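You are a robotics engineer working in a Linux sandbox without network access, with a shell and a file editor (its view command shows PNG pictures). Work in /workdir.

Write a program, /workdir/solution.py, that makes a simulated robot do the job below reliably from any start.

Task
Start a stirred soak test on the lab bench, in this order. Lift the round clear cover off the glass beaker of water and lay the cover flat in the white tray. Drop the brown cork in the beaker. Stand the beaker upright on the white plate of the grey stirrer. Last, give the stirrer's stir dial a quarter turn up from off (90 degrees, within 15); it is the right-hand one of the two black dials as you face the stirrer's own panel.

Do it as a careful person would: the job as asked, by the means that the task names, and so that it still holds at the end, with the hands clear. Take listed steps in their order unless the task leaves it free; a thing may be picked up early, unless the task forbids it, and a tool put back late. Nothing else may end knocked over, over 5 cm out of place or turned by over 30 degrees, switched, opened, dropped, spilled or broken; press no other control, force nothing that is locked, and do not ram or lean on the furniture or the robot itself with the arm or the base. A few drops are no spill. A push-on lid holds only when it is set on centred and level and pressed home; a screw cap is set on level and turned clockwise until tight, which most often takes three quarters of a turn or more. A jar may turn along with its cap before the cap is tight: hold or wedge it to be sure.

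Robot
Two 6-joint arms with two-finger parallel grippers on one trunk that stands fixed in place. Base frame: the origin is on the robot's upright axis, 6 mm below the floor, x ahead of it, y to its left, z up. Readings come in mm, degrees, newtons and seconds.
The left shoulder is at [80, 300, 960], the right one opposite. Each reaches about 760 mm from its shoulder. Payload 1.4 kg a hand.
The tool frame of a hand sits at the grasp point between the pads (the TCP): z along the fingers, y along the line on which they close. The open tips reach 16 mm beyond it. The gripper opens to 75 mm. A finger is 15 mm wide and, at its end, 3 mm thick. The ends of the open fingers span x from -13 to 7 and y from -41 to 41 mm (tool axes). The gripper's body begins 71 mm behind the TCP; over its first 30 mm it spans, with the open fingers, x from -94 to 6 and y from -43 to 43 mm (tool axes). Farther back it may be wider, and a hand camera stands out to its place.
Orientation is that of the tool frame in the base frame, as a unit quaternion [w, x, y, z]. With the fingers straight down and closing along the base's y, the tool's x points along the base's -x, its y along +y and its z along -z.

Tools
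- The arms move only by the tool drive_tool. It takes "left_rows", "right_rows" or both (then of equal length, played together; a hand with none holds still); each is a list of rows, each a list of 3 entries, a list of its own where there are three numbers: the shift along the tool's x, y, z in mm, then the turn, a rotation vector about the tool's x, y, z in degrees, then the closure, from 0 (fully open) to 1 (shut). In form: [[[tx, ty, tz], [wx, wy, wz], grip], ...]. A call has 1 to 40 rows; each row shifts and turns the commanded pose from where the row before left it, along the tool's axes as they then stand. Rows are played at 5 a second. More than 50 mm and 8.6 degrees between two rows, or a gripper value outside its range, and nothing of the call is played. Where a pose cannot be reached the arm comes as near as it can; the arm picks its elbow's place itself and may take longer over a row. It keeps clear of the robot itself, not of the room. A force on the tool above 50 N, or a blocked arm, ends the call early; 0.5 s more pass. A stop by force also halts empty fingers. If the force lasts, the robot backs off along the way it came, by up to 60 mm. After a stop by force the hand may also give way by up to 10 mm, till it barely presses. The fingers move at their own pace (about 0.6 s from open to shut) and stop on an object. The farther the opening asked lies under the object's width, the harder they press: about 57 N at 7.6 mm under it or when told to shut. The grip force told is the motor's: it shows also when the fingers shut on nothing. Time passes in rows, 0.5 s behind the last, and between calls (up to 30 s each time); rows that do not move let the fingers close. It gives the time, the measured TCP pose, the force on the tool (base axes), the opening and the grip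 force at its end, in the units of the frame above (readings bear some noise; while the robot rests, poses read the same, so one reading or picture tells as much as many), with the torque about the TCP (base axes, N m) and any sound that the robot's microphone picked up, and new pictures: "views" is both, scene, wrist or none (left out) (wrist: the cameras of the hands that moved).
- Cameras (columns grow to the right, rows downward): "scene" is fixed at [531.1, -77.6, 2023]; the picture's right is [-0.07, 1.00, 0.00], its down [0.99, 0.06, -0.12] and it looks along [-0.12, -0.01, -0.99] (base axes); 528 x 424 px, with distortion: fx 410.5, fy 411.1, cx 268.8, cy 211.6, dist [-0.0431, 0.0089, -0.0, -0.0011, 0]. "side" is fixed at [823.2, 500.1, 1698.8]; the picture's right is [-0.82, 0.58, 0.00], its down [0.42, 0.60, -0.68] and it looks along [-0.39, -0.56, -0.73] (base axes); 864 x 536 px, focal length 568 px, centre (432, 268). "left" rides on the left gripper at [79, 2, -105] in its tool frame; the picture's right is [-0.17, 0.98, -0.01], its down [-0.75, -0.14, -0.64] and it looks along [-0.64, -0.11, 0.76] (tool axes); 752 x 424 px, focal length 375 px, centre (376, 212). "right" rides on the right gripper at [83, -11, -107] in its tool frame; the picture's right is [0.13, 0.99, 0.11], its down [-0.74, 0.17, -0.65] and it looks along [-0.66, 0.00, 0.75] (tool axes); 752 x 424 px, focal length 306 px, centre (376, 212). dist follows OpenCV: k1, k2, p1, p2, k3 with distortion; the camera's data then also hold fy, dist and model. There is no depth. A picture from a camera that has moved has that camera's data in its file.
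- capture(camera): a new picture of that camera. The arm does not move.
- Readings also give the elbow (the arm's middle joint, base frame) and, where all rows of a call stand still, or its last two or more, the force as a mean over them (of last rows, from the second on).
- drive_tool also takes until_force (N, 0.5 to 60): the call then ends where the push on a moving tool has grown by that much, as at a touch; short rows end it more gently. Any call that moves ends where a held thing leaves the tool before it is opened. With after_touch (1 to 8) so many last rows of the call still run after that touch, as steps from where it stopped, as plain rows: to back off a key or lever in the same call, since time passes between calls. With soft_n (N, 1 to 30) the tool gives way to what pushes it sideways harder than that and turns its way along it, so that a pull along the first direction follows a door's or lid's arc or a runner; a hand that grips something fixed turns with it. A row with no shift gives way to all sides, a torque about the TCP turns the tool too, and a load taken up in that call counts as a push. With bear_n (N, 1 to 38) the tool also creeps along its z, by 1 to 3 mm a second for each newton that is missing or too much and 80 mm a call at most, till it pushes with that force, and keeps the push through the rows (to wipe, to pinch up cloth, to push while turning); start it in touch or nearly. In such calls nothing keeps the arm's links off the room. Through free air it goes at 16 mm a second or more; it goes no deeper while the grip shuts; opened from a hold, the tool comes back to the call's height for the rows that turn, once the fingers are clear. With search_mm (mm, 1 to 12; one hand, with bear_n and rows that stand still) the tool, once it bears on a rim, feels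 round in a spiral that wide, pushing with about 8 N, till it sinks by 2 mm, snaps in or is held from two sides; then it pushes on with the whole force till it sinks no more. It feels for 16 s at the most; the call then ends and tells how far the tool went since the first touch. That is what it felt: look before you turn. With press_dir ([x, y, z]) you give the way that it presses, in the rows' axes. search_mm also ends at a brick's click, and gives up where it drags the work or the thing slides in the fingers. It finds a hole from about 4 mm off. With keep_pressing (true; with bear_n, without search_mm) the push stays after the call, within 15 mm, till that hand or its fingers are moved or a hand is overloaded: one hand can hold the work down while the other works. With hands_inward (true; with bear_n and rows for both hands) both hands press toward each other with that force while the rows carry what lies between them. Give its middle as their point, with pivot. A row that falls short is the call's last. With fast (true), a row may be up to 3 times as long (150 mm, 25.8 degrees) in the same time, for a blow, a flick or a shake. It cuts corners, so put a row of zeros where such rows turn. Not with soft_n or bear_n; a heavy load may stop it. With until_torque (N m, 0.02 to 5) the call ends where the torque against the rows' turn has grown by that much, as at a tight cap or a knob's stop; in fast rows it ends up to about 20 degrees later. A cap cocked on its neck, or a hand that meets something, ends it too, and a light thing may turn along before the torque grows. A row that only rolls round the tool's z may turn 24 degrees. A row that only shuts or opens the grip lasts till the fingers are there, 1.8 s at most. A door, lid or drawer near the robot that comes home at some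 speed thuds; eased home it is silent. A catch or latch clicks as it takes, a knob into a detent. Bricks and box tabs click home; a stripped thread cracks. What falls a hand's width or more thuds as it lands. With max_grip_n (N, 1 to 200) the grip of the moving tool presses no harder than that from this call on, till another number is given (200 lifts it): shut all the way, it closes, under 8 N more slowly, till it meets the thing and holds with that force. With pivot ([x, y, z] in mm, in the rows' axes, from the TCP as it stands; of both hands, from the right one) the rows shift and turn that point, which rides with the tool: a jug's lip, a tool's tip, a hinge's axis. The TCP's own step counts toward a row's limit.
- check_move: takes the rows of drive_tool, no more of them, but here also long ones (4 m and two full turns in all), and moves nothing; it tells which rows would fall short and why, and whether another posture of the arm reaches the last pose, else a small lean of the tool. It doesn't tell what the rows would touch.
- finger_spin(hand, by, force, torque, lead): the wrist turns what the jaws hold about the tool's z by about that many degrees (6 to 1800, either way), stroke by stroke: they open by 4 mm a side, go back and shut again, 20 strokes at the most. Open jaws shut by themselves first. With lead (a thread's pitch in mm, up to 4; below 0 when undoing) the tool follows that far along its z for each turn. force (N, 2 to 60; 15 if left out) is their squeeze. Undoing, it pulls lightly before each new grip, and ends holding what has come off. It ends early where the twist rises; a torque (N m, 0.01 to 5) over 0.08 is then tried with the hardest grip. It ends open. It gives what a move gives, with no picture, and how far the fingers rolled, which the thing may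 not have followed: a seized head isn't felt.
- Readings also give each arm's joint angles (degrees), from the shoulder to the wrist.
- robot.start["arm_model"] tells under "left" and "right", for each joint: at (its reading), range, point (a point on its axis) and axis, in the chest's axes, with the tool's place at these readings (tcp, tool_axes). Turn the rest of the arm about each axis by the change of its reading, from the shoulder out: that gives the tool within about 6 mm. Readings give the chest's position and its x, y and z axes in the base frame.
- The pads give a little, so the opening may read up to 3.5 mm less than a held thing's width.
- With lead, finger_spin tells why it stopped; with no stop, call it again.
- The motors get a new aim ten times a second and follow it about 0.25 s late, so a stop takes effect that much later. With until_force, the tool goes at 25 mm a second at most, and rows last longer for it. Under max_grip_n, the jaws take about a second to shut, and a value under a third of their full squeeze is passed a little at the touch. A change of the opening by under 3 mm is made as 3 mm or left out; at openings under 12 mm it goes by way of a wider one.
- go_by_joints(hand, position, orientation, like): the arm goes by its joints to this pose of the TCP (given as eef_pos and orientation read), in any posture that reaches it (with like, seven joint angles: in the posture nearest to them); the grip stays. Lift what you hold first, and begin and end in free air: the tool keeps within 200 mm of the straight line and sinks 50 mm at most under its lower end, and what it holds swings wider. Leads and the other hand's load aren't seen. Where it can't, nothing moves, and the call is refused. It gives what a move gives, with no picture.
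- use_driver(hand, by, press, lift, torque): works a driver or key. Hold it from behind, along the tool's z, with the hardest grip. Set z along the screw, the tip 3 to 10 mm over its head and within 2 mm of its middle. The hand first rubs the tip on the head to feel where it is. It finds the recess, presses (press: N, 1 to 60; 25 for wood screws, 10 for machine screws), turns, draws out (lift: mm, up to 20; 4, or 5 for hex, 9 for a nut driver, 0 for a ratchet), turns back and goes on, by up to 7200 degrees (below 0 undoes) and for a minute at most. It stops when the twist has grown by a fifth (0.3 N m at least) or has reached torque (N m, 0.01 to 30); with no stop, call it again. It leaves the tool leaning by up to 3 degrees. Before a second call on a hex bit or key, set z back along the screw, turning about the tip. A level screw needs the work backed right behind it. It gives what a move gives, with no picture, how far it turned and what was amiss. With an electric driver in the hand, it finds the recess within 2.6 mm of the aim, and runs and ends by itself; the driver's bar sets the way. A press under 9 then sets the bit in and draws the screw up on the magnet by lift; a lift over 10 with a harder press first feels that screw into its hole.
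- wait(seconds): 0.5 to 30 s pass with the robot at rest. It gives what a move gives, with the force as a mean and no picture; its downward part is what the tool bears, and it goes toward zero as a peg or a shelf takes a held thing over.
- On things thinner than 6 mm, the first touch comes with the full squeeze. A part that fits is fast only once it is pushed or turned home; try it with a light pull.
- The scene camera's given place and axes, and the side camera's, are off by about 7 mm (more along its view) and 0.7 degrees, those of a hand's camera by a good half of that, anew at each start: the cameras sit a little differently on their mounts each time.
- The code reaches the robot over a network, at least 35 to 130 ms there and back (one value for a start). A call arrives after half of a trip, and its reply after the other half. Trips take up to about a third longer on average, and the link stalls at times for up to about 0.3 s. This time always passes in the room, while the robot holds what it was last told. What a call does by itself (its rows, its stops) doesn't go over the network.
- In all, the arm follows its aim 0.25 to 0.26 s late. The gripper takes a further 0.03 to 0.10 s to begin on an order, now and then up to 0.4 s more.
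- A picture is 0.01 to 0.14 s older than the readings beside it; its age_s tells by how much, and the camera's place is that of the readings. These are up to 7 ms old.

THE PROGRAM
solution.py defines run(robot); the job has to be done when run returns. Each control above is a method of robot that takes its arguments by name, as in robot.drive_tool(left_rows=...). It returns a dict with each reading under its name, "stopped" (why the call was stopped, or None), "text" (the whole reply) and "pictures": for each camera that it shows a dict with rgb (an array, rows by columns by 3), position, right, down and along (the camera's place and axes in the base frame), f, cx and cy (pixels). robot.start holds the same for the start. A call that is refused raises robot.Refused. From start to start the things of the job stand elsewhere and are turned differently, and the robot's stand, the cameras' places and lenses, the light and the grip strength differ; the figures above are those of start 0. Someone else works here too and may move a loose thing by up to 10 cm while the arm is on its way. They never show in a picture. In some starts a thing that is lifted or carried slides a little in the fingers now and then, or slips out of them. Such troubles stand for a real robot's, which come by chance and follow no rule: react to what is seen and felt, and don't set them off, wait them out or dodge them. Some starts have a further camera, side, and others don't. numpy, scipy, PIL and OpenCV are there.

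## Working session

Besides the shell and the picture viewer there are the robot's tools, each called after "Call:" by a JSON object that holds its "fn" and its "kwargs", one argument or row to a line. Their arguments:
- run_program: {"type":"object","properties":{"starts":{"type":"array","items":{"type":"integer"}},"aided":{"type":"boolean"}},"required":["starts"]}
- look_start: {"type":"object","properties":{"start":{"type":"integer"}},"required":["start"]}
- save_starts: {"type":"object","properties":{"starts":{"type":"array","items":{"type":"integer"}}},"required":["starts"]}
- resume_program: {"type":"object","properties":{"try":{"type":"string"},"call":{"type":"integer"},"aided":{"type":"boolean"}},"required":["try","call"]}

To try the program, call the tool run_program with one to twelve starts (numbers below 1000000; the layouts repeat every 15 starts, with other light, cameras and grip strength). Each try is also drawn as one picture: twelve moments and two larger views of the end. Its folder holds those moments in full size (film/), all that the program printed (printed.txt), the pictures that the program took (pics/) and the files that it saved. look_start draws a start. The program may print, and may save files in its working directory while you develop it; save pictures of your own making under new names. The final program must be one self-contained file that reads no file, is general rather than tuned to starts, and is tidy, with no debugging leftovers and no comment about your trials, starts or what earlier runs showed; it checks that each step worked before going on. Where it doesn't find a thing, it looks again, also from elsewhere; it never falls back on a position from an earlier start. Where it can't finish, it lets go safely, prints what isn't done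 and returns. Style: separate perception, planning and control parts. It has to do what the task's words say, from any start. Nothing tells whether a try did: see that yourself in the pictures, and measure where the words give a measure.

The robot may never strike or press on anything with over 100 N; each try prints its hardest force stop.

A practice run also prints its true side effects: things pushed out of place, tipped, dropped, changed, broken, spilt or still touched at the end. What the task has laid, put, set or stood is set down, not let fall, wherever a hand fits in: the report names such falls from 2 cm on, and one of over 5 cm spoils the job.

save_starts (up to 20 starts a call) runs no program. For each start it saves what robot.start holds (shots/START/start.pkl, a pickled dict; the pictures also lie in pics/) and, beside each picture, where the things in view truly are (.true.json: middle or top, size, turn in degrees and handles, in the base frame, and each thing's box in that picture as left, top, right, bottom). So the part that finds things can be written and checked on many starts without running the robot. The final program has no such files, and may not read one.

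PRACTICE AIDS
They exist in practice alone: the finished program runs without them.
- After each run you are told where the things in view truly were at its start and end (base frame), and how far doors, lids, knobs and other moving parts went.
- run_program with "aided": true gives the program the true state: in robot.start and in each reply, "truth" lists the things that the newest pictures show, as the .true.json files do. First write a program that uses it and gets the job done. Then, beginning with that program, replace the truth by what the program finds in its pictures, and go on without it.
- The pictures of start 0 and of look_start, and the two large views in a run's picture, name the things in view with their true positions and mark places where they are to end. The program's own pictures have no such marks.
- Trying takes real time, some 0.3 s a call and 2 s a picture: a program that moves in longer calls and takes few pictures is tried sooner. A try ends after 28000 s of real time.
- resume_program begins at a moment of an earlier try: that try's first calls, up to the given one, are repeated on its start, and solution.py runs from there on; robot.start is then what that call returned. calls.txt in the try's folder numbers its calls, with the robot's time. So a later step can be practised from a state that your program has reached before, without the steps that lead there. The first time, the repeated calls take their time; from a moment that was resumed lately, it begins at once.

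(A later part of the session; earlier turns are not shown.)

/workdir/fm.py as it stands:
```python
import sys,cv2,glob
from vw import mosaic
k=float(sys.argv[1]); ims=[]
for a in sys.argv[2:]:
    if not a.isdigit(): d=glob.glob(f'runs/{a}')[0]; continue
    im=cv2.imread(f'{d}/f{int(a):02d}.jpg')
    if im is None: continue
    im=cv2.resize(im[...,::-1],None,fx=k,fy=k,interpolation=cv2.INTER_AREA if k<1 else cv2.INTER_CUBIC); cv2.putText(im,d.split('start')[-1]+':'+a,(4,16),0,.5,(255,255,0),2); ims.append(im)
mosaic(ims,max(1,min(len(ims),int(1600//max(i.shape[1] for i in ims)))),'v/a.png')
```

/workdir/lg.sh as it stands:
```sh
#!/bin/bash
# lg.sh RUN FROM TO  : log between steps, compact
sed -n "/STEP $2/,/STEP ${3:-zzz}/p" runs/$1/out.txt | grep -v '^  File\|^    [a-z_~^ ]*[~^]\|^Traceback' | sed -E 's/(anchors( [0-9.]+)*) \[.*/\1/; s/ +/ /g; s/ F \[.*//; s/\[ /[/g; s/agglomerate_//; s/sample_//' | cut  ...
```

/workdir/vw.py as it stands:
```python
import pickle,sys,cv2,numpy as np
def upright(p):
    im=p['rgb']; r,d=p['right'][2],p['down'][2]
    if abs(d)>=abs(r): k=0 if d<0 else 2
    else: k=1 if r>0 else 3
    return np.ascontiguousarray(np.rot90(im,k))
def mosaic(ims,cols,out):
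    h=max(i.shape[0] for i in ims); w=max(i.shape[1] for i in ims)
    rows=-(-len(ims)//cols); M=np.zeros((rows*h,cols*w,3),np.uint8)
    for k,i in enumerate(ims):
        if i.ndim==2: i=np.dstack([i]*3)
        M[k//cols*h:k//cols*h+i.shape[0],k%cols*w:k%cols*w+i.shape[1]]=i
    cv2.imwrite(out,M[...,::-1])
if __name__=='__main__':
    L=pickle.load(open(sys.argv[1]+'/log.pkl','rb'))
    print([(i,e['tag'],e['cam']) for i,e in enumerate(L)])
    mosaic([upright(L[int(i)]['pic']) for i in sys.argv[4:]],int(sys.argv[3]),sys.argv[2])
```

Call:
{"fn": "run_program", "kwargs": {
  "starts": [20,30,31,32,33,34,36,37,38,39,40,41],
  "aided": true
}}

```text
start 20: the program ran to its end; ended at 220 s after 100 calls; force stops 0; side effects: none; picture: runs/011_start20/film.png
truly, at the start (base frame, mm): sample pot lid middle [506.0, -473.0, 941.0], turned 152.0 degrees; white weighing tray top [354.0, -518.0, 851.0], turned -43.0 degrees; agglomerate cork middle [704.0, -159.0, 859.0], turned 136.0 degrees; lab beaker middle [508.0, -474.0, 893.0], turned 152.0 degrees; plate top [659.0, -365.0, 944.0], turned -153.0 degrees; stirrer plate stir dial middle [553.0, -250.0, 895.0], turned to 0.0 degrees (shut 0.0, open 180.0); water jug middle [215.0, -689.0, 915.0], turned -128.0 degrees; weighing tray middle [354.0, -518.0, 861.0], turned -43.0 degrees; wet bench right drawer middle [395.0, -574.0, 739.0], slid to 0.0 (shut 0.0, open 318.0); lab balance tare button middle [428.0, -814.0, 906.0], slid to -0.0 (shut 0.0, open 2.0); soak jar middle [-27.0, -885.0, 899.0], turned -179.0 degrees
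truly, at the end (base frame, mm): sample pot lid middle [358.0, -521.0, 854.0], turned 117.0 degrees; white weighing tray top [356.0, -519.0, 851.0], turned -43.0 degrees; agglomerate cork middle [658.0, -366.0, 969.0], turned -177.0 degrees; lab beaker middle [661.0, -367.0, 989.0], turned 167.0 degrees; plate top [659.0, -365.0, 944.0], turned -153.0 degrees; stirrer plate stir dial middle [553.0, -250.0, 895.0], turned to 89.9 degrees (shut 0.0, open 180.0); weighing tray middle [356.0, -519.0, 861.0], turned -43.0 degrees; water jug middle [215.0, -689.0, 915.0], turned -128.0 degrees
truly, parts that move: stirrer plate stir dial turns from 0 (shut) to 180 (open) degrees: 0 at the start, 0 to 89.9 on the way, 89.9 at the end; wet bench right drawer slides from 0 (shut) to 318 (open) mm: 0 at the start, 0 to 0 on the way, 0 at the end; lab balance tare button slides from 0 (shut) to 2 (open) mm: -0 at the start, -0 to -0 on the way, -0 at the end; stirrer plate heat dial turns from 270 (shut) to 0 (open) degrees: 270 at the start, 270 to 270 on the way, 270 at the end; wet bench left drawer slides from 0 (shut) to 318 (open) mm: 0 at the start, 0 to 0 on the way, 0 at the end; lab balance side door slides from 0 (shut) to 104 (open) mm: 0 at the start, 0 to 0 on the way, 0 at the end
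The soak test is running.

start 30: the program did not end by itself; ended at 14 s after 12 calls; force stops 0; side effects: none; picture: runs/011_start30/film.png
truly, at the start (base frame, mm): sample pot lid middle [644.0, -151.0, 1038.0], turned -174.0 degrees; white weighing tray top [582.0, -381.0, 939.0], turned 99.0 degrees; agglomerate cork middle [606.0, 256.0, 947.0], turned 173.0 degrees; lab beaker middle [646.0, -151.0, 985.0], turned -174.0 degrees; plate top [698.0, 51.0, 1040.0], turned -98.0 degrees; stirrer plate stir dial middle [527.0, 28.0, 987.0], turned to 0.0 degrees (shut 0.0, open 180.0); stirrer plate heat dial middle [541.0, 122.0, 987.0], turned to 270.0 degrees (shut 270.0, open 0.0); lab bottle middle [618.0, 432.0, 1003.0], turned -48.0 degrees; weighing tray middle [582.0, -381.0, 951.0], turned 99.0 degrees; wet bench left drawer middle [693.0, 346.0, 816.0], slid to 0.0 (shut 0.0, open 350.0); wet bench right drawer middle [613.0, -313.0, 816.0], slid to -0.0 (shut 0.0, open 350.0); cap middle [618.0, 432.0, 1064.0], turned -48.0 degrees; water jug middle [490.0, -572.0, 1012.0], turned -57.0 degrees; stirrer plate middle [682.0, 53.0, 988.0], turned -98.0 degrees
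truly, at the end (base frame, mm): sample pot lid middle [644.0, -151.0, 1038.0], turned -174.0 degrees; white weighing tray top [582.0, -381.0, 939.0], turned 99.0 degrees; agglomerate cork middle [606.0, 256.0, 947.0], turned 173.0 degrees; lab beaker middle [646.0, -151.0, 985.0], turned -174.0 degrees; plate top [698.0, 51.0, 1040.0], turned -98.0 degrees; stirrer plate stir dial middle [527.0, 28.0, 987.0], turned to 0.0 degrees (shut 0.0, open 180.0); water jug middle [490.0, -572.0, 1012.0], turned -57.0 degrees; stirrer plate heat dial middle [541.0, 122.0, 987.0], turned to 270.0 degrees (shut 270.0, open 0.0); weighing tray middle [582.0, -381.0, 951.0], turned 99.0 degrees; cap middle [618.0, 432.0, 1064.0], turned -48.0 degrees; lab bottle middle [618.0, 432.0, 1003.0], turned -48.0 degrees
truly, parts that move: stirrer plate stir dial turns from 0 (shut) to 180 (open) degrees: 0 at the start, 0 to 0 on the way, 0 at the end; stirrer plate heat dial turns from 270 (shut) to 0 (open) degrees: 270 at the start, 270 to 270 on the way, 270 at the end; wet bench left drawer slides from 0 (shut) to 350 (open) mm: 0 at the start, 0 to 0 on the way, 0 at the end; wet bench right drawer slides from 0 (shut) to 350 (open) mm: -0 at the start, -0 to -0 on the way, -0 at the end

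start 31: the program ran to its end; ended at 224 s after 104 calls; force stops 0; side effects: none; picture: runs/011_start31/film.png
truly, at the start (base frame, mm): sample pot lid middle [658.0, -138.0, 933.0], turned -169.0 degrees; white weighing tray top [531.0, -255.0, 843.0], turned 80.0 degrees; agglomerate cork middle [584.0, 228.0, 851.0], turned -180.0 degrees; lab beaker middle [660.0, -138.0, 885.0], turned -169.0 degrees; plate top [695.0, 48.0, 935.0], turned -102.0 degrees; stirrer plate stir dial middle [539.0, 36.0, 887.0], turned to 0.0 degrees (shut 0.0, open 180.0); weighing tray middle [531.0, -255.0, 853.0], turned 80.0 degrees; lab bottle middle [567.0, 391.0, 907.0], turned -90.0 degrees; cap middle [567.0, 391.0, 967.0], turned -90.0 degrees; stirrer plate heat dial middle [557.0, 120.0, 887.0], turned to 270.0 degrees (shut 270.0, open 0.0); water jug middle [613.0, -507.0, 906.0], turned -35.0 degrees; wet bench right drawer middle [653.0, -283.0, 731.0], slid to 0.0 (shut 0.0, open 317.0); wet bench left drawer middle [652.0, 319.0, 731.0], slid to 0.0 (shut 0.0, open 317.0); sponge middle [598.0, 564.0, 855.0]; stirrer plate middle [680.0, 51.0, 887.0], turned -102.0 degrees; measuring cylinder middle [775.0, 507.0, 959.0], turned 171.0 degrees
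truly, at the end (base frame, mm): sample pot lid middle [531.0, -251.0, 845.0], turned 173.0 degrees; white weighing tray top [531.0, -255.0, 843.0], turned 80.0 degrees; agglomerate cork middle [675.0, 38.0, 960.0], turned -171.0 degrees; lab beaker middle [672.0, 36.0, 980.0], turned -125.0 degrees; plate top [695.0, 48.0, 935.0], turned -102.0 degrees; stirrer plate stir dial middle [539.0, 36.0, 887.0], turned to 89.9 degrees (shut 0.0, open 180.0); cap middle [567.0, 391.0, 967.0], turned -90.0 degrees; weighing tray middle [531.0, -255.0, 853.0], turned 80.0 degrees; lab bottle middle [567.0, 391.0, 907.0], turned -90.0 degrees; stirrer plate heat dial middle [557.0, 120.0, 887.0], turned to 270.0 degrees (shut 270.0, open 0.0)
truly, parts that move: stirrer plate stir dial turns from 0 (shut) to 180 (open) degrees: 0 at the start, 0 to 89.9 on the way, 89.9 at the end; stirrer plate heat dial turns from 270 (shut) to 0 (open) degrees: 270 at the start, 270 to 270 on the way, 270 at the end; wet bench right drawer slides from 0 (shut) to 317 (open) mm: 0 at the start, 0 to 0 on the way, 0 at the end; wet bench left drawer slides from 0 (shut) to 317 (open) mm: 0 at the start, 0 to 0 on the way, 0 at the end; lab balance tare button slides from 0 (shut) to 2 (open) mm: -0 at the start, -0 to -0 on the way, -0 at the end
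The soak test is running.

start 32: the program ran to its end; ended at 213 s after 103 calls; force stops 0; side effects: none; picture: runs/011_start32/film.png
truly, at the start (base frame, mm): sample pot lid middle [651.0, 130.0, 923.0], turned -167.0 degrees; white weighing tray top [611.0, -62.0, 836.0], turned 180.0 degrees; agglomerate cork middle [546.0, 491.0, 843.0], turned -174.0 degrees; lab beaker middle [653.0, 130.0, 876.0], turned -167.0 degrees; plate top [674.0, 312.0, 925.0], turned -84.0 degrees; stirrer plate stir dial middle [532.0, 256.0, 878.0], turned to 0.0 degrees (shut 0.0, open 180.0); stirrer plate heat dial middle [524.0, 339.0, 878.0], turned to 270.0 degrees (shut 270.0, open 0.0); stirrer plate middle [659.0, 310.0, 879.0], turned -84.0 degrees; water jug middle [681.0, -223.0, 904.0], turned -79.0 degrees; soak jar middle [624.0, -517.0, 888.0], turned -107.0 degrees; weighing tray middle [611.0, -62.0, 847.0], turned 180.0 degrees; lab bottle middle [531.0, 630.0, 891.0], turned -110.0 degrees; cap middle [531.0, 630.0, 944.0], turned -110.0 degrees; wet bench left drawer middle [604.0, 585.0, 726.0], slid to 0.0 (shut 0.0, open 310.0); soak jar middle [734.0, -516.0, 888.0], turned -132.0 degrees; wet bench right drawer middle [662.0, -1.0, 726.0], slid to -0.0 (shut 0.0, open 310.0)
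truly, at the end (base frame, mm): sample pot lid middle [617.0, -62.0, 838.0], turned -179.0 degrees; white weighing tray top [611.0, -62.0, 836.0], turned 180.0 degrees; agglomerate cork middle [678.0, 314.0, 950.0], turned 155.0 degrees; lab beaker middle [675.0, 311.0, 970.0], turned -170.0 degrees; plate top [674.0, 312.0, 925.0], turned -84.0 degrees; stirrer plate stir dial middle [532.0, 255.0, 878.0], turned to 89.8 degrees (shut 0.0, open 180.0); stirrer plate heat dial middle [524.0, 339.0, 878.0], turned to 270.0 degrees (shut 270.0, open 0.0)
truly, parts that move: stirrer plate stir dial turns from 0 (shut) to 180 (open) degrees: 0 at the start, 0 to 89.8 on the way, 89.8 at the end; stirrer plate heat dial turns from 270 (shut) to 0 (open) degrees: 270 at the start, 270 to 270 on the way, 270 at the end; wet bench left drawer slides from 0 (shut) to 310 (open) mm: 0 at the start, 0 to 0 on the way, 0 at the end; wet bench right drawer slides from 0 (shut) to 310 (open) mm: -0 at the start, -0 to -0 on the way, -0 at the end; lab balance tare button slides from 0 (shut) to 2 (open) mm: -0 at the start, -0 to -0 on the way, -0 at the end; lab balance side door slides from 0 (shut) to 101 (open) mm: 0 at the start, 0 to 0 on the way, 0 at the end
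The soak test is running.

start 33: the program ran to its end; ended at 201 s after 99 calls; force stops 0; side effects: none; picture: runs/011_start33/film.png
truly, at the start (base frame, mm): sample pot lid middle [489.0, -512.0, 1059.0], turned 146.0 degrees; white weighing tray top [258.0, -638.0, 958.0], turned -119.0 degrees; agglomerate cork middle [680.0, -145.0, 967.0], turned 140.0 degrees; lab beaker middle [491.0, -513.0, 1005.0], turned 146.0 degrees; plate top [637.0, -387.0, 1062.0], turned -137.0 degrees; stirrer plate stir dial middle [486.0, -297.0, 1008.0], turned to 0.0 degrees (shut 0.0, open 180.0); weighing tray middle [258.0, -638.0, 970.0], turned -119.0 degrees; wet bench right drawer middle [373.0, -638.0, 833.0], slid to -0.0 (shut 0.0, open 357.0); water jug middle [120.0, -807.0, 1031.0], turned 177.0 degrees; stirrer plate heat dial middle [556.0, -231.0, 1008.0], turned to 270.0 degrees (shut 270.0, open 0.0); stirrer plate middle [625.0, -374.0, 1008.0], turned -137.0 degrees
truly, at the end (base frame, mm): sample pot lid middle [259.0, -645.0, 961.0], turned 112.0 degrees; white weighing tray top [258.0, -638.0, 958.0], turned -119.0 degrees; agglomerate cork middle [638.0, -388.0, 1091.0], turned 172.0 degrees; lab beaker middle [637.0, -391.0, 1113.0], turned 162.0 degrees; plate top [637.0, -387.0, 1062.0], turned -137.0 degrees; stirrer plate stir dial middle [486.0, -297.0, 1008.0], turned to 89.9 degrees (shut 0.0, open 180.0); stirrer plate heat dial middle [556.0, -231.0, 1008.0], turned to 270.0 degrees (shut 270.0, open 0.0); weighing tray middle [258.0, -638.0, 970.0], turned -119.0 degrees; stirrer plate middle [625.0, -374.0, 1008.0], turned -137.0 degrees
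truly, parts that move: stirrer plate stir dial turns from 0 (shut) to 180 (open) degrees: 0 at the start, 0 to 89.9 on the way, 89.9 at the end; wet bench right drawer slides from 0 (shut) to 357 (open) mm: -0 at the start, -0 to -0 on the way, -0 at the end; stirrer plate heat dial turns from 270 (shut) to 0 (open) degrees: 270 at the start, 270 to 270 on the way, 270 at the end; lab balance tare button slides from 0 (shut) to 2 (open) mm: -0 at the start, -0 to -0 on the way, -0 at the end; wet bench left drawer slides from 0 (shut) to 357 (open) mm: 0 at the start, 0 to 0 on the way, 0 at the end
The soak test is running.

start 34: the program ran to its end; ended at 214 s after 108 calls; force stops 0; side effects: none; picture: runs/011_start34/film.png
truly, at the start (base frame, mm): sample pot lid middle [618.0, 82.0, 898.0], turned -167.0 degrees; white weighing tray top [582.0, -172.0, 812.0], turned -9.0 degrees; agglomerate cork middle [548.0, 425.0, 819.0], turned -179.0 degrees; lab beaker middle [620.0, 82.0, 852.0], turned -167.0 degrees; plate top [659.0, 266.0, 901.0], turned -79.0 degrees; stirrer plate stir dial middle [525.0, 199.0, 854.0], turned to 0.0 degrees (shut 0.0, open 180.0); stirrer plate heat dial middle [509.0, 281.0, 854.0], turned to 270.0 degrees (shut 270.0, open 0.0); water jug middle [601.0, -368.0, 874.0], turned -56.0 degrees; weighing tray middle [582.0, -172.0, 822.0], turned -9.0 degrees; stirrer plate middle [645.0, 264.0, 854.0], turned -79.0 degrees; lab bottle middle [532.0, 558.0, 875.0], turned -141.0 degrees; cap middle [532.0, 558.0, 935.0], turned -141.0 degrees; soak jar middle [560.0, -562.0, 855.0], turned -61.0 degrees; wet bench left drawer middle [613.0, 514.0, 703.0], slid to 0.0 (shut 0.0, open 307.0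); wet bench right drawer middle [625.0, -69.0, 703.0], slid to 0.0 (shut 0.0, open 307.0); soak jar middle [659.0, -577.0, 855.0], turned -72.0 degrees
truly, at the end (base frame, mm): sample pot lid middle [585.0, -172.0, 814.0], turned 174.0 degrees; white weighing tray top [582.0, -172.0, 812.0], turned -9.0 degrees; agglomerate cork middle [651.0, 270.0, 925.0], turned 147.0 degrees; lab beaker middle [657.0, 265.0, 945.0], turned -178.0 degrees; plate top [659.0, 266.0, 901.0], turned -79.0 degrees; stirrer plate stir dial middle [525.0, 199.0, 854.0], turned to 90.3 degrees (shut 0.0, open 180.0); stirrer plate heat dial middle [509.0, 281.0, 854.0], turned to 270.0 degrees (shut 270.0, open 0.0); cap middle [532.0, 558.0, 935.0], turned -141.0 degrees; water jug middle [601.0, -368.0, 874.0], turned -56.0 degrees
truly, parts that move: stirrer plate stir dial turns from 0 (shut) to 180 (open) degrees: 0 at the start, 0 to 90.8 on the way, 90.3 at the end; stirrer plate heat dial turns from 270 (shut) to 0 (open) degrees: 270 at the start, 270 to 270 on the way, 270 at the end; wet bench left drawer slides from 0 (shut) to 307 (open) mm: 0 at the start, 0 to 0 on the way, 0 at the end; wet bench right drawer slides from 0 (shut) to 307 (open) mm: 0 at the start, 0 to 0 on the way, 0 at the end; lab balance tare button slides from 0 (shut) to 2 (open) mm: -0 at the start, -0 to -0 on the way, -0 at the end; lab balance side door slides from 0 (shut) to 100 (open) mm: 0 at the start, 0 to 0 on the way, 0 at the end
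The soak test is running.

start 36: the program ran to its end; ended at 232 s after 108 calls; force stops 0; side effects: none; picture: runs/011_start36/film.png
truly, at the start (base frame, mm): sample pot lid middle [664.0, -49.0, 1009.0], turned 167.0 degrees; white weighing tray top [653.0, -326.0, 912.0], turned -15.0 degrees; agglomerate cork middle [620.0, 354.0, 920.0], turned 175.0 degrees; lab beaker middle [666.0, -49.0, 958.0], turned 167.0 degrees; plate top [716.0, 146.0, 1012.0], turned -110.0 degrees; stirrer plate stir dial middle [547.0, 159.0, 960.0], turned to 0.0 degrees (shut 0.0, open 180.0); stirrer plate heat dial middle [580.0, 247.0, 960.0], turned to 270.0 degrees (shut 270.0, open 0.0); weighing tray middle [653.0, -326.0, 923.0], turned -15.0 degrees; water jug middle [560.0, -499.0, 981.0], turned -84.0 degrees; wet bench right drawer middle [646.0, -206.0, 791.0], slid to 0.0 (shut 0.0, open 344.0); lab bottle middle [619.0, 518.0, 975.0], turned -98.0 degrees; cap middle [619.0, 518.0, 1035.0], turned -98.0 degrees; stirrer plate middle [701.0, 152.0, 960.0], turned -110.0 degrees; wet bench left drawer middle [703.0, 446.0, 791.0], slid to 0.0 (shut 0.0, open 344.0)
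truly, at the end (base frame, mm): sample pot lid middle [658.0, -329.0, 915.0], turned 130.0 degrees; white weighing tray top [653.0, -326.0, 912.0], turned -15.0 degrees; agglomerate cork middle [691.0, 157.0, 1039.0], turned 84.0 degrees; lab beaker middle [693.0, 153.0, 1061.0], turned 176.0 degrees; plate top [716.0, 146.0, 1012.0], turned -110.0 degrees; stirrer plate stir dial middle [547.0, 159.0, 960.0], turned to 89.8 degrees (shut 0.0, open 180.0); stirrer plate heat dial middle [580.0, 247.0, 960.0], turned to 270.0 degrees (shut 270.0, open 0.0); water jug middle [560.0, -499.0, 981.0], turned -84.0 degrees; cap middle [619.0, 518.0, 1035.0], turned -98.0 degrees
truly, parts that move: stirrer plate stir dial turns from 0 (shut) to 180 (open) degrees: 0 at the start, 0 to 90.1 on the way, 89.8 at the end; stirrer plate heat dial turns from 270 (shut) to 0 (open) degrees: 270 at the start, 270 to 270 on the way, 270 at the end; wet bench right drawer slides from 0 (shut) to 344 (open) mm: 0 at the start, 0 to 0 on the way, 0 at the end; wet bench left drawer slides from 0 (shut) to 344 (open) mm: 0 at the start, 0 to 0 on the way, 0 at the end; lab balance tare button slides from 0 (shut) to 2 (open) mm: -0 at the start, -0 to -0 on the way, -0 at the end; lab balance side door slides from 0 (shut) to 112 (open) mm: 0 at the start, 0 to 0 on the way, 0 at the end
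The soak test is running.

start 37: the program ran to its end; ended at 235 s after 107 calls; force stops 0; side effects: none; picture: runs/011_start37/film.png
truly, at the start (base frame, mm): sample pot lid middle [621.0, -50.0, 1018.0], turned -177.0 degrees; white weighing tray top [613.0, -276.0, 919.0], turned 155.0 degrees; agglomerate cork middle [518.0, 356.0, 928.0], turned -176.0 degrees; lab beaker middle [623.0, -50.0, 965.0], turned -177.0 degrees; plate top [656.0, 160.0, 1020.0], turned -82.0 degrees; stirrer plate stir dial middle [500.0, 92.0, 967.0], turned to 0.0 degrees (shut 0.0, open 180.0); stirrer plate heat dial middle [487.0, 185.0, 967.0], turned to 270.0 degrees (shut 270.0, open 0.0); lab bottle middle [493.0, 523.0, 991.0], turned -125.0 degrees; weighing tray middle [613.0, -276.0, 930.0], turned 155.0 degrees; wet bench left drawer middle [587.0, 460.0, 797.0], slid to 0.0 (shut 0.0, open 348.0); cap middle [493.0, 523.0, 1059.0], turned -125.0 degrees; wet bench right drawer middle [629.0, -199.0, 797.0], slid to 0.0 (shut 0.0, open 348.0); stirrer plate middle [640.0, 158.0, 968.0], turned -82.0 degrees; water jug middle [641.0, -474.0, 988.0], turned -118.0 degrees
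truly, at the end (base frame, mm): sample pot lid middle [619.0, -278.0, 922.0], turned 162.0 degrees; white weighing tray top [613.0, -276.0, 919.0], turned 155.0 degrees; agglomerate cork middle [660.0, 153.0, 1048.0], turned -24.0 degrees; lab beaker middle [662.0, 155.0, 1070.0], turned -179.0 degrees; plate top [656.0, 160.0, 1020.0], turned -82.0 degrees; stirrer plate stir dial middle [500.0, 91.0, 967.0], turned to 90.1 degrees (shut 0.0, open 180.0); stirrer plate heat dial middle [487.0, 185.0, 967.0], turned to 270.0 degrees (shut 270.0, open 0.0); cap middle [493.0, 523.0, 1059.0], turned -125.0 degrees; lab bottle middle [493.0, 523.0, 991.0], turned -125.0 degrees; weighing tray middle [613.0, -276.0, 930.0], turned 155.0 degrees; stirrer plate middle [640.0, 158.0, 968.0], turned -82.0 degrees
truly, parts that move: stirrer plate stir dial turns from 0 (shut) to 180 (open) degrees: 0 at the start, 0 to 90.3 on the way, 90.1 at the end; stirrer plate heat dial turns from 270 (shut) to 0 (open) degrees: 270 at the start, 270 to 270 on the way, 270 at the end; wet bench left drawer slides from 0 (shut) to 348 (open) mm: 0 at the start, 0 to 0 on the way, 0 at the end; wet bench right drawer slides from 0 (shut) to 348 (open) mm: 0 at the start, 0 to 0 on the way, 0 at the end; lab balance tare button slides from 0 (shut) to 2 (open) mm: -0 at the start, -0 to -0 on the way, -0 at the end; lab balance side door slides from 0 (shut) to 113 (open) mm: 0 at the start, 0 to 0 on the way, 0 at the end
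The soak test is running.

start 38: the program ran to its end; ended at 208 s after 98 calls; force stops 0; side effects: none; picture: runs/011_start38/film.png
truly, at the start (base frame, mm): sample pot lid middle [488.0, -419.0, 926.0], turned 140.0 degrees; white weighing tray top [352.0, -585.0, 838.0], turned -64.0 degrees; agglomerate cork middle [703.0, -132.0, 845.0], turned 134.0 degrees; lab beaker middle [489.0, -420.0, 879.0], turned 140.0 degrees; plate top [660.0, -339.0, 928.0], turned -133.0 degrees; stirrer plate stir dial middle [523.0, -269.0, 881.0], turned to 0.0 degrees (shut 0.0, open 180.0); water jug middle [137.0, -663.0, 901.0], turned -105.0 degrees; weighing tray middle [352.0, -585.0, 849.0], turned -64.0 degrees; wet bench right drawer middle [389.0, -531.0, 728.0], slid to -0.0 (shut 0.0, open 312.0); lab balance tare button middle [415.0, -768.0, 892.0], slid to -0.0 (shut 0.0, open 2.0); soak jar middle [-42.0, -824.0, 883.0], turned 178.0 degrees; soak jar middle [33.0, -915.0, 883.0], turned -106.0 degrees; soak jar middle [107.0, -986.0, 883.0], turned -135.0 degrees; balance pan middle [525.0, -798.0, 922.0], turned -145.0 degrees
truly, at the end (base frame, mm): sample pot lid middle [361.0, -592.0, 841.0], turned 142.0 degrees; white weighing tray top [352.0, -585.0, 838.0], turned -64.0 degrees; agglomerate cork middle [668.0, -340.0, 953.0], turned -178.0 degrees; lab beaker middle [663.0, -338.0, 973.0], turned 153.0 degrees; plate top [660.0, -339.0, 928.0], turned -133.0 degrees; stirrer plate stir dial middle [523.0, -269.0, 881.0], turned to 90.1 degrees (shut 0.0, open 180.0); stirrer plate heat dial middle [581.0, -207.0, 881.0], turned to 270.0 degrees (shut 270.0, open 0.0); weighing tray middle [352.0, -585.0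, 849.0], turned -64.0 degrees
truly, parts that move: stirrer plate stir dial turns from 0 (shut) to 180 (open) degrees: 0 at the start, 0 to 90.3 on the way, 90.1 at the end; wet bench right drawer slides from 0 (shut) to 312 (open) mm: -0 at the start, -0 to -0 on the way, -0 at the end; lab balance tare button slides from 0 (shut) to 2 (open) mm: -0 at the start, -0 to -0 on the way, -0 at the end; stirrer plate heat dial turns from 270 (shut) to 0 (open) degrees: 270 at the start, 270 to 270 on the way, 270 at the end; lab balance side door slides from 0 (shut) to 102 (open) mm: 0 at the start, 0 to 0 on the way, 0 at the end; wet bench left drawer slides from 0 (shut) to 312 (open) mm: 0 at the start, 0 to 0 on the way, 0 at the end
The soak test is running.

start 39: the program ran to its end; ended at 518 s after 198 calls; force stops 0; side effects: none; picture: runs/011_start39/film.png
truly, at the start (base frame, mm): sample pot lid middle [644.0, -41.0, 1039.0], turned -163.0 degrees; white weighing tray top [666.0, -257.0, 939.0], turned 67.0 degrees; agglomerate cork middle [576.0, 361.0, 948.0], turned -179.0 degrees; lab beaker middle [646.0, -40.0, 986.0], turned -163.0 degrees; plate top [722.0, 162.0, 1041.0], turned -89.0 degrees; stirrer plate stir dial middle [556.0, 112.0, 988.0], turned to 0.0 degrees (shut 0.0, open 180.0); stirrer plate heat dial middle [555.0, 207.0, 988.0], turned to 270.0 degrees (shut 270.0, open 0.0); lab bottle middle [559.0, 525.0, 1002.0], turned -102.0 degrees; weighing tray middle [666.0, -257.0, 951.0], turned 67.0 degrees; wet bench right drawer middle [664.0, -205.0, 815.0], slid to -0.0 (shut 0.0, open 352.0); cap middle [559.0, 525.0, 1062.0], turned -102.0 degrees; wet bench left drawer middle [650.0,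 464.0, 815.0], slid to 0.0 (shut 0.0, open 352.0); water jug middle [659.0, -518.0, 1017.0], turned -46.0 degrees; stirrer plate middle [705.0, 162.0, 988.0], turned -89.0 degrees
truly, at the end (base frame, mm): sample pot lid middle [668.0, -256.0, 942.0], turned -173.0 degrees; white weighing tray top [666.0, -257.0, 939.0], turned 67.0 degrees; lab beaker middle [573.0, -22.0, 986.0], turned -123.0 degrees; plate top [722.0, 162.0, 1041.0], turned -89.0 degrees; stirrer plate stir dial middle [556.0, 112.0, 988.0], turned to 0.0 degrees (shut 0.0, open 180.0); stirrer plate heat dial middle [555.0, 207.0, 988.0], turned to 270.0 degrees (shut 270.0, open 0.0); cap middle [559.0, 525.0, 1062.0], turned -102.0 degrees; lab bottle middle [559.0, 525.0, 1002.0], turned -102.0 degrees
truly, parts that move: stirrer plate stir dial turns from 0 (shut) to 180 (open) degrees: 0 at the start, 0 to 0 on the way, 0 at the end; stirrer plate heat dial turns from 270 (shut) to 0 (open) degrees: 270 at the start, 270 to 270 on the way, 270 at the end; wet bench right drawer slides from 0 (shut) to 352 (open) mm: -0 at the start, -0 to -0 on the way, -0 at the end; wet bench left drawer slides from 0 (shut) to 352 (open) mm: 0 at the start, 0 to 0 on the way, 0 at the end; lab balance tare button slides from 0 (shut) to 2 (open) mm: -0 at the start, -0 to -0 on the way, -0 at the end; lab balance side door slides from 0 (shut) to 115 (open) mm: 0 at the start, 0 to 0 on the way, 0 at the end
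Setback: the cork isn't in the beaker
Setback: the fingers missed the cork
Setback: no hand has the reach and the room to take the cork
Setback: the fingers missed the cork
Setback: the fingers missed the cork
Setback: no hand has the reach and the room to take the cork
Not done: drop the cork in the beaker, stand the beaker on the stirrer, turn the stir dial, clear the hands

start 40: the program ran to its end; ended at 737 s after 289 calls; force stops 0; side effects: stirrer dial1 was changed; beaker is still touched; picture: runs/011_start40/film.png
truly, at the start (base frame, mm): sample pot lid middle [636.0, 12.0, 948.0], turned 164.0 degrees; white weighing tray top [610.0, -145.0, 858.0], turned 1.0 degrees; agglomerate cork middle [582.0, 372.0, 865.0], turned 176.0 degrees; lab beaker middle [638.0, 11.0, 899.0], turned 164.0 degrees; plate top [689.0, 195.0, 950.0], turned -84.0 degrees; stirrer plate stir dial middle [543.0, 135.0, 901.0], turned to 0.0 degrees (shut 0.0, open 180.0); stirrer plate heat dial middle [534.0, 222.0, 901.0], turned to 270.0 degrees (shut 270.0, open 0.0); water jug middle [540.0, -456.0, 923.0], turned -49.0 degrees; weighing tray middle [610.0, -145.0, 869.0], turned 1.0 degrees; stirrer plate middle [674.0, 193.0, 902.0], turned -84.0 degrees; wet bench right drawer middle [620.0, -148.0, 744.0], slid to 0.0 (shut 0.0, open 320.0); lab bottle middle [587.0, 531.0, 917.0], turned -69.0 degrees; cap middle [587.0, 531.0, 973.0], turned -69.0 degrees; wet bench left drawer middle [657.0, 460.0, 744.0], slid to 0.0 (shut 0.0, open 320.0)
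truly, at the end (base frame, mm): sample pot lid middle [616.0, -142.0, 860.0], turned 153.0 degrees; white weighing tray top [610.0, -145.0, 858.0], turned 1.0 degrees; lab beaker middle [240.0, 296.0, 1095.0], turned -165.0 degrees; plate top [689.0, 194.0, 950.0], turned -84.0 degrees; stirrer plate stir dial middle [543.0, 135.0, 901.0], turned to 0.0 degrees (shut 0.0, open 180.0); stirrer plate heat dial middle [534.0, 221.0, 901.0], turned to 205.1 degrees (shut 270.0, open 0.0); water jug middle [540.0, -456.0, 923.0], turned -49.0 degrees; cap middle [587.0, 531.0, 973.0], turned -69.0 degrees
truly, parts that move: stirrer plate stir dial turns from 0 (shut) to 180 (open) degrees: 0 at the start, 0 to 0 on the way, 0 at the end; stirrer plate heat dial turns from 270 (shut) to 0 (open) degrees: 270 at the start, 205.1 to 270 on the way, 205.1 at the end; wet bench right drawer slides from 0 (shut) to 320 (open) mm: 0 at the start, 0 to 0 on the way, 0 at the end; wet bench left drawer slides from 0 (shut) to 320 (open) mm: 0 at the start, 0 to 0 on the way, 0 at the end; lab balance tare button slides from 0 (shut) to 2 (open) mm: -0 at the start, -0 to -0 on the way, -0 at the end; lab balance side door slides from 0 (shut) to 104 (open) mm: 0 at the start, 0 to 0 on the way, 0 at the end
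Setback: the cork isn't in the beaker
Setback: the cork is nowhere to be seen
Setback: the cork is nowhere to be seen
Setback: the cork is nowhere to be seen
Setback: the cork is nowhere to be seen
Setback: the cork is nowhere to be seen
Not done: drop the cork in the beaker, stand the beaker on the stirrer, turn the stir dial, clear the hands

start 41: the program ran to its end; ended at 303 s after 137 calls; force stops 0; side effects: none; picture: runs/011_start41/film.png
truly, at the start (base frame, mm): sample pot lid middle [680.0, -127.0, 948.0], turned -169.0 degrees; white weighing tray top [714.0, -281.0, 858.0], turned 82.0 degrees; agglomerate cork middle [618.0, 242.0, 865.0], turned 180.0 degrees; lab beaker middle [681.0, -126.0, 900.0], turned -169.0 degrees; plate top [744.0, 56.0, 950.0], turned -77.0 degrees; stirrer plate stir dial middle [607.0, -22.0, 902.0], turned to 0.0 degrees (shut 0.0, open 180.0); lab bottle middle [603.0, 405.0, 917.0], turned -114.0 degrees; cap middle [603.0, 405.0, 973.0], turned -114.0 degrees; stirrer plate heat dial middle [587.0, 63.0, 902.0], turned to 270.0 degrees (shut 270.0, open 0.0); weighing tray middle [714.0, -281.0, 868.0], turned 82.0 degrees; wet bench right drawer middle [686.0, -273.0, 745.0], slid to -0.0 (shut 0.0, open 319.0); wet bench left drawer middle [687.0, 333.0, 745.0], slid to 0.0 (shut 0.0, open 319.0); water jug middle [600.0, -575.0, 929.0], turned -37.0 degrees; stirrer plate middle [729.0, 52.0, 902.0], turned -77.0 degrees
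truly, at the end (base frame, mm): sample pot lid middle [718.0, -280.0, 860.0], turned 178.0 degrees; white weighing tray top [714.0, -281.0, 858.0], turned 82.0 degrees; agglomerate cork middle [726.0, 71.0, 976.0], turned -78.0 degrees; lab beaker middle [728.0, 64.0, 996.0], turned 174.0 degrees; plate top [744.0, 56.0, 950.0], turned -77.0 degrees; stirrer plate stir dial middle [607.0, -22.0, 902.0], turned to 90.3 degrees (shut 0.0, open 180.0); cap middle [603.0, 405.0, 973.0], turned -114.0 degrees; lab bottle middle [603.0, 405.0, 917.0], turned -114.0 degrees
truly, parts that move: stirrer plate stir dial turns from 0 (shut) to 180 (open) degrees: 0 at the start, 0 to 90.6 on the way, 90.3 at the end; stirrer plate heat dial turns from 270 (shut) to 0 (open) degrees: 270 at the start, 270 to 270 on the way, 270 at the end; wet bench right drawer slides from 0 (shut) to 319 (open) mm: -0 at the start, -0 to -0 on the way, -0 at the end; wet bench left drawer slides from 0 (shut) to 319 (open) mm: 0 at the start, 0 to 0 on the way, 0 at the end; lab balance tare button slides from 0 (shut) to 2 (open) mm: -0 at the start, -0 to -0 on the way, -0 at the end; lab balance side door slides from 0 (shut) to 104 (open) mm: 0 at the start, 0 to 0 on the way, 0 at the end
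The soak test is running.
```

```bash
cd /workdir; ls runs/011_start30; cat runs/011_start30/printed.txt | tail; tail -5 runs/011_start30/calls.txt; tail -8 runs/011_start30/out.txt | cut -c1-200; free -m; cat /sys/fs/cgroup/memory.max /sys/fs/cgroup/memory.peak /sys/fs/cgroup/memory.events 2>/dev/null; grep END runs/011*/out.txt
```

```text
calls.txt
f01.jpg
f02.jpg
f03.jpg
f04.jpg
f05.jpg
film
film.png
out.txt
pics
printed.txt
solution.py
8 10.8 s capture
9 12.7 s capture
10 13.0 s capture
11 13.4 s capture
12 14.2 s capture
       lead right [ 573.8 -384.4  935.6] 0.80 0.56 0.62 -> 0.61
       lead left [761.3 -83.2 935.4] 0.72 0.02 -> 0.33
       lead left [751.7 -61.6 935.4] 0.69 0.03 -> 0.32
       lead scene [ 579.5 -386.3  934.9] 0.56 0.76 0.71 -> 0.63
       lead scene [ 580.3 -385.7  935.9] 0.56 0.82 0.70 -> 0.64
       lead left [ 710.1 -413.8  935.3] 0.35 0.18 0.12 0.30 -> 0.22
       lead left [688.5 826.6 935.8] 0.35 -> 0.28
     seen tray 0.66  bench [ 581.6 -385.2  935.6] tilt 0.0 [  8.4 138.8 178.2  30.3]
               total        used        free      shared  buff/cache   available
Mem:            3983         330        3326          13         548        3653
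Swap:              0           0           0
runs/011_start20/out.txt:END calls 100 real 464 clock 219.7
runs/011_start31/out.txt:END calls 104 real 482 clock 223.0
runs/011_start32/out.txt:END calls 103 real 457 clock 212.7
runs/011_start33/out.txt:END calls 99 real 434 clock 200.1
runs/011_start34/out.txt:END calls 108 real 465 clock 213.0
runs/011_start36/out.txt:END calls 108 real 491 clock 230.8
runs/011_start37/out.txt:END calls 107 real 522 clock 233.9
runs/011_start38/out.txt:END calls 98 real 455 clock 207.6
runs/011_start39/out.txt:END calls 198 real 1194 clock 517.6
runs/011_start40/out.txt:END calls 289 real 7394 clock 737.1
runs/011_start41/out.txt:END calls 137 real 650 clock 302.5
```

```bash
cd /workdir && for s in 39 40; do echo == $s; W=150 ./lg.sh 011_start$s add_cork regroup | head -48 | grep -v anchors; done
```

```text
== 39
STEP add_cork call 34 real 219
 PLAN take the cork left c18 y0 p60 r0 0.0s
 r n16 at [262.6 -301.1 1147.7] miss [-1. 0.4 1.5]
 zero right [-0.1 0. -0.1 0.1 0.1 -0.3] [-0.1 -0.2 0.3 0.6 0.2 -0.4] None
 PLAN look at the bench left c18 y2 p45 r0 0.0s
 l n11 at [477.8 186.7 1120.7] miss [1.9 -0.9 -5.1]
 PIC 13 left call 38 t 96
 seen stirrer True 0.84 bench [723.4 161.3 934.1] tilt 0.0 moved [0. 0.1 -0.1] in tool [-48.6 31.7 303.5] dials [-0.]
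 PLAN take the cork left c19 y-6 p55 r0 0.0s
 l GRIP 64.0 -> 64.0 0.0 shift [1. -0.1 0.3]
 l n9 at [537.5 362.1 1035.4] miss [0.4 1.8 2.7]
 PIC 14 left call 41 t 102
 seen cork True 0.68 0.70 0.70 bench [577.3 361.7 946.2] tilt 0.0 moved [-0.1 0.2 0.1] in tool [19.5 -0.4 96.7]
 l n7 at [554.6 360. 976.7] miss [-0.7 -1.6 0.6]
 PIC 15 left call 43 t 105
 seen cork True 0.70 0.71 0.71 bench [577.1 361.1 946.7] tilt 0.0 moved [-0.1 -0.2 0.1] in tool [-0.9 -0.3 36.9]
 l n4 at [562.9 362.2 961.6] miss [-1.3 1.2 -1.9]
 l n2 at [571.8 360.8 960.5] miss [3. -0.2 3.6]
 l n2 at [569.3 361.8 953.2] miss [-1.8 0.8 -0.4]
 l GRIP 0.0 -> 45.8 57.0 shift [-0.8 -0.4 -1.2]
 l n10 at [535.9 358.4 1031. ] miss [-0.9 -2.2 -1.8]
 PIC 16 left call 49 t 114 cork [543, 357, 1026] 90
 seen cork True 0.88 left [545.1 357.2 1026. ] tilt 2.4 moved [1.3 0.4 0. ] in tool [-5.1 0. 9.8]
 PLAN hold the cork over the beaker left c22 y0 p20 r0 0.0s
 l n33 at [594.1 -11.5 1087.1] miss [-1.3 0.2 0.9]
 PIC 17 left call 51 t 122 cork [601, -17, 1086] 89
 seen cork True 0.81 left [604.3 -17.4 1088.6] tilt 34.3 moved [0.6 -0.3 0.1] in tool [-5.4 0.1 10.4]
 seen beaker True 0.64 0.64 0.64 bench [645.1 -41.2 934.2] tilt 0.0 moved [-0. -0. -0.] in tool [122.5 1.6 108.1] dia 73.7
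 l n13 at [634.5 -35.8 1047.8] miss [-0.7 -0.5 -0.5]
 l GRIP 64.0 -> 60.5 0.0 shift [0.4 0.7 0.9]
 l n6 at [594. -9.1 1068. ] miss [-0.6 2.7 -17.3]
 PLAN look at the bench right c18 y-1 p55 r0 0.0s
 l n20 at [265.6 298.1 1154.6] miss [3.1 -1.8 9.3]
 zero left [-0.5 0.1 -0. 0.1 -0.2 -0.2] [-0.5 -0.1 0.1 0.3 -0.3 -0.3] None
 r n13 at [471.2 -111.6 1092.6] miss [-0.2 0.3 -3.3]
 r GRIP 75.0 -> 74.5 0.1 shift [-0. -1. 0.]
 PIC 18 scene call 59 t 143 cork [565, -24, 963] 90 lab_beaker [573, -22, 986] 0
 PIC 19 side call 60 t 143
 PIC 20 right call 61 t 143
 afloat False
== 40
STEP add_cork call 33 real 197
 PLAN take the cork left c6 y-6 p65 r0 0.1s
 r n18 at [255.8 -297.6 1143.2] miss [-3.8 -0.4 4.1]
 zero right [-0.2 -0.1 0.1 -0. -0.1 -0.1] [-0.4 -0.1 -0.4 0.4 0. -0.3] None
 PLAN look at the bench left c10 y1 p60 r0 0.0s
 l n11 at [471.9 205.9 1080.5] miss [2.2 0. -5.5]
 PIC 13 left call 37 t 94
 seen stirrer True 0.81 bench [686.1 196.2 854.1] tilt 0.0 moved [-0. 0. -0.] in tool [-75.9 33.3 299. ] dials [-0.]
 PLAN take the cork left c6 y-6 p65 r0 0.1s
 l GRIP 64.0 -> 64.0 0.1 shift [1.8 -1.2 0.6]
 l n9 at [550.1 371.4 960.8] miss [0.8 -1.2 2.6]
 PIC 14 left call 40 t 100
 seen cork True 0.78 bench [579. 375.7 864.8] tilt 0.0 moved [-0. 0.7 0.1] in tool [13.9 4.2 99.6]
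 l n7 at [559.4 377.8 894.9] miss [-3.2 1.9 -3.6]
 PIC 15 left call 42 t 103
 seen cork True 0.67 0.70 0.70 bench [579.2 376. 864.7] tilt 0.0 moved [0. 0.2 0.1] in tool [-5.9 -1.6 35.7]
 l n4 at [571.9 374.1 888.7] miss [2.4 -2. 4.8]
 l n3 at [571.8 376. 874.3] miss [-1.1 -0. -2.3]
 l n1 at [574.5 375.2 872.7] miss [-0.1 -0.8 -0.3]
 l GRIP 0.0 -> 42.4 51.4 shift [0. -0.1 -0.4]
 l n10 at [543.2 374.1 949.5] miss [-6.1 -2.2 -8. ]
 PIC 16 left call 48 t 112 cork [551, 370, 941] 90
 seen cork True 0.85 left [549.9 374.2 940.8] tilt 3.8 moved [2.2 -0.4 -0.7] in tool [-2.8 0.7 10.3]
 PLAN hold the cork over the beaker left c18 y0 p35 r0 0.0s
 l n24 at [586.4 35.4 1021.5] miss [0.9 -3.4 8.1]
 PIC 17 left call 50 t 119 cork [595, 31, 1016] 88
 seen cork True 0.81 left [595.9 33.6 1017. ] tilt 36.7 moved [-0.1 0.4 0.1] in tool [-2.8 1.1 10. ]
 seen beaker True 0.43 0.63 0.66 bench [640.5 10. 853.3] tilt 0.0 moved [9.2 -6.5 -0. ] in tool [104. -0.5 143.8] dia 67.3
 l n16 at [632.3 17.1 962.3] miss [0.7 3.5 -2.2]
 l n1 at [633. 15.3 961.3] miss [1.5 1.5 -2.9]
 l GRIP 64.0 -> 55.2 0.0 shift [-0.2 0. -0.1]
 l n7 at [594.3 35.2 1001.8] miss [-0.5 3.2 -11.2]
 PLAN look at the bench right c15 y-1 p60 r0 0.0s
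 l n21 at [255.2 302.3 1159.6] miss [-1.9 1.2 9.9]
 zero left [0.1 -0.2 0.7 0. -0. -0. ] [0.3 -0.7 0.8 -1.1 0.1 0.2] None
 r n17 at [492.4 -63.3 1025.7] miss [4.1 0.2 -1.8]
 r GRIP 75.0 -> 75.0 0.1 shift [0.6 -0.3 0.2]
 PIC 18 scene call 59 t 146 cork [233, 299, 1078] 96 lab_beaker [246, 298, 1097] 13
 PIC 19 side call 60 t 146 cork [233, 299, 1077] 84
 PIC 20 right call 61 t 146 cork [233, 299, 1078] 96
```

```bash
cd /workdir && python3 fm.py 1 011_start40 17 18 19 011_start39 17; grep -h "GRIP 64" runs/01[01]*/out.txt | cut -c1-90 | awk 'NR%2==0'; sed -n '/PIC 17/,/PIC 18/p' runs/011_start40/out.txt | cut -c1-200
```

```text
    l GRIP 64.0 -> 64.0 0.2 shift [ 0.1 -0.1 -0.4] F [-2.2, 2.3, 0.8]
    l GRIP 64.0 -> 64.0 0.0 shift [-0.5 -0.7  0.4] F [0.4, -0.3, 0.3]
    l GRIP 64.0 -> 63.9 0.1 shift [ 0.3  1.1 -0.1] F [0.3, 1.5, -0.3]
    l GRIP 64.0 -> 61.2 0.0 shift [-0.8 -1.   0.3] F [0.6, 0.0, -0.8]
    r GRIP 64.0 -> 63.8 0.1 shift [-0.  -0.  -0.2] F [-3.5, 0.3, 0.1]
    r GRIP 64.0 -> 63.9 0.0 shift [-0.1 -0.2  0.1] F [0.1, 0.8, -2.5]
    l GRIP 64.0 -> 63.4 0.1 shift [-0.8 -1.   0.7] F [-0.7, 0.6, 0.3]
    l GRIP 64.0 -> 64.0 0.1 shift [0.2 0.5 0.4] F [1.8, -0.4, 0.3]
    r GRIP 64.0 -> 64.0 0.1 shift [-0.1 -0.3 -1.2] F [-0.3, -0.4, 1.9]
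    l GRIP 64.0 -> 64.4 0.0 shift [-0.2 -0.5 -0.1] F [-5.3, 1.2, 0.2]
    l GRIP 64.0 -> 64.4 0.0 shift [-0.5 -0.5 -0.1] F [4.1, -1.7, 1.4]
    l GRIP 64.0 -> 64.4 0.2 shift [0.6 0.9 0.8] F [0.4, 0.3, -0.3]
    r GRIP 64.0 -> 64.4 0.0 shift [0.8 0.9 1.6] F [3.0, -1.5, -0.7]
    l GRIP 64.0 -> 60.5 0.0 shift [0.4 0.7 0.9] F [-0.1, -0.6, -0.2]
    l GRIP 64.0 -> 64.0 0.1 shift [-0.9 -1.  -1. ] F [-2.5, -2.3, -0.5]
    l GRIP 64.0 -> 64.0 0.1 shift [0. 0. 0.] F [0.9, -1.0, 1.9]
    l GRIP 64.0 -> 64.0 0.0 shift [0. 0. 0.] F [-5.2, -3.6, -1.1]
    l GRIP 64.0 -> 64.0 0.0 shift [0.6 0.4 0.5] F [-2.5, -1.4, -2.8]
    l GRIP 64.0 -> 64.0 0.0 shift [-0.1  0.4  0. ] F [-2.7, -2.3, -0.8]
    l GRIP 64.0 -> 55.2 0.0 shift [-0.2  0.  -0.1] F [6.8, -3.4, 0.8]
    l GRIP 64.0 -> 63.6 0.1 shift [0.4 0.3 0.1] F [2.1, -0.8, 1.0]
  PIC 17 left call 50 t 119 agglomerate_cork [595, 31, 1016] 88
     anchors 0.84 [-0.4  0.  -0.1 -2.7 -0.   2.4] [-14.9   1.5   2.2] [ 4.2  3.   2.1 -0.2  0.3  0.2] [ 0.8  0.3  0.1 -0.1  0.1  0. ]
     seen cork True 0.81 left [ 595.9   33.6 1017. ] tilt 36.7 moved [-0.1  0.4  0.1] in tool [-2.8  1.1 10. ]
     seen beaker True 0.43 0.63 0.66 bench [640.5  10.  853.3] tilt 0.0 moved [ 9.2 -6.5 -0. ] in tool [104.   -0.5 143.8] dia 67.3
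    l n16 at [632.3  17.1 962.3] miss [ 0.7  3.5 -2.2] F [-7.6  3.  -1.7] [26. 54. 44. 31. 87. -5.]
    l n1 at [633.   15.3 961.3] miss [ 1.5  1.5 -2.9] F [ 4.7 -2.7 -0.5]
    l GRIP 64.0 -> 55.2 0.0 shift [-0.2  0.  -0.1] F [6.8, -3.4, 0.8]
    l n7 at [ 594.3   35.2 1001.8] miss [ -0.5   3.2 -11.2] F [11.9 -6.1  0.4] [26. 42. 57. 32. 87. -5.]
  PLAN look at the bench right c15 y-1 p60 r0 0.0s
    l n21 at [ 255.2  302.3 1159.6] miss [-1.9  1.2  9.9] F [0.2 0.  0.3] [ -1. -26.  86.  82.  90.   0.]
    zero left [ 0.1 -0.2  0.7  0.  -0.  -0. ] [ 0.3 -0.7  0.8 -1.1  0.1  0.2] None
    r n17 at [ 492.4  -63.3 1025.7] miss [ 4.1  0.2 -1.8] F [-10.3  -5.8  -6. ] [29. 34. 52. 63. 92.  3.]
    r GRIP 75.0 -> 75.0 0.1 shift [ 0.6 -0.3  0.2] F [0.3, -0.5, -0.7]
  PIC 18 scene call 59 t 146 agglomerate_cork [233, 299, 1078] 96 lab_beaker [246, 298, 1097] 13
```

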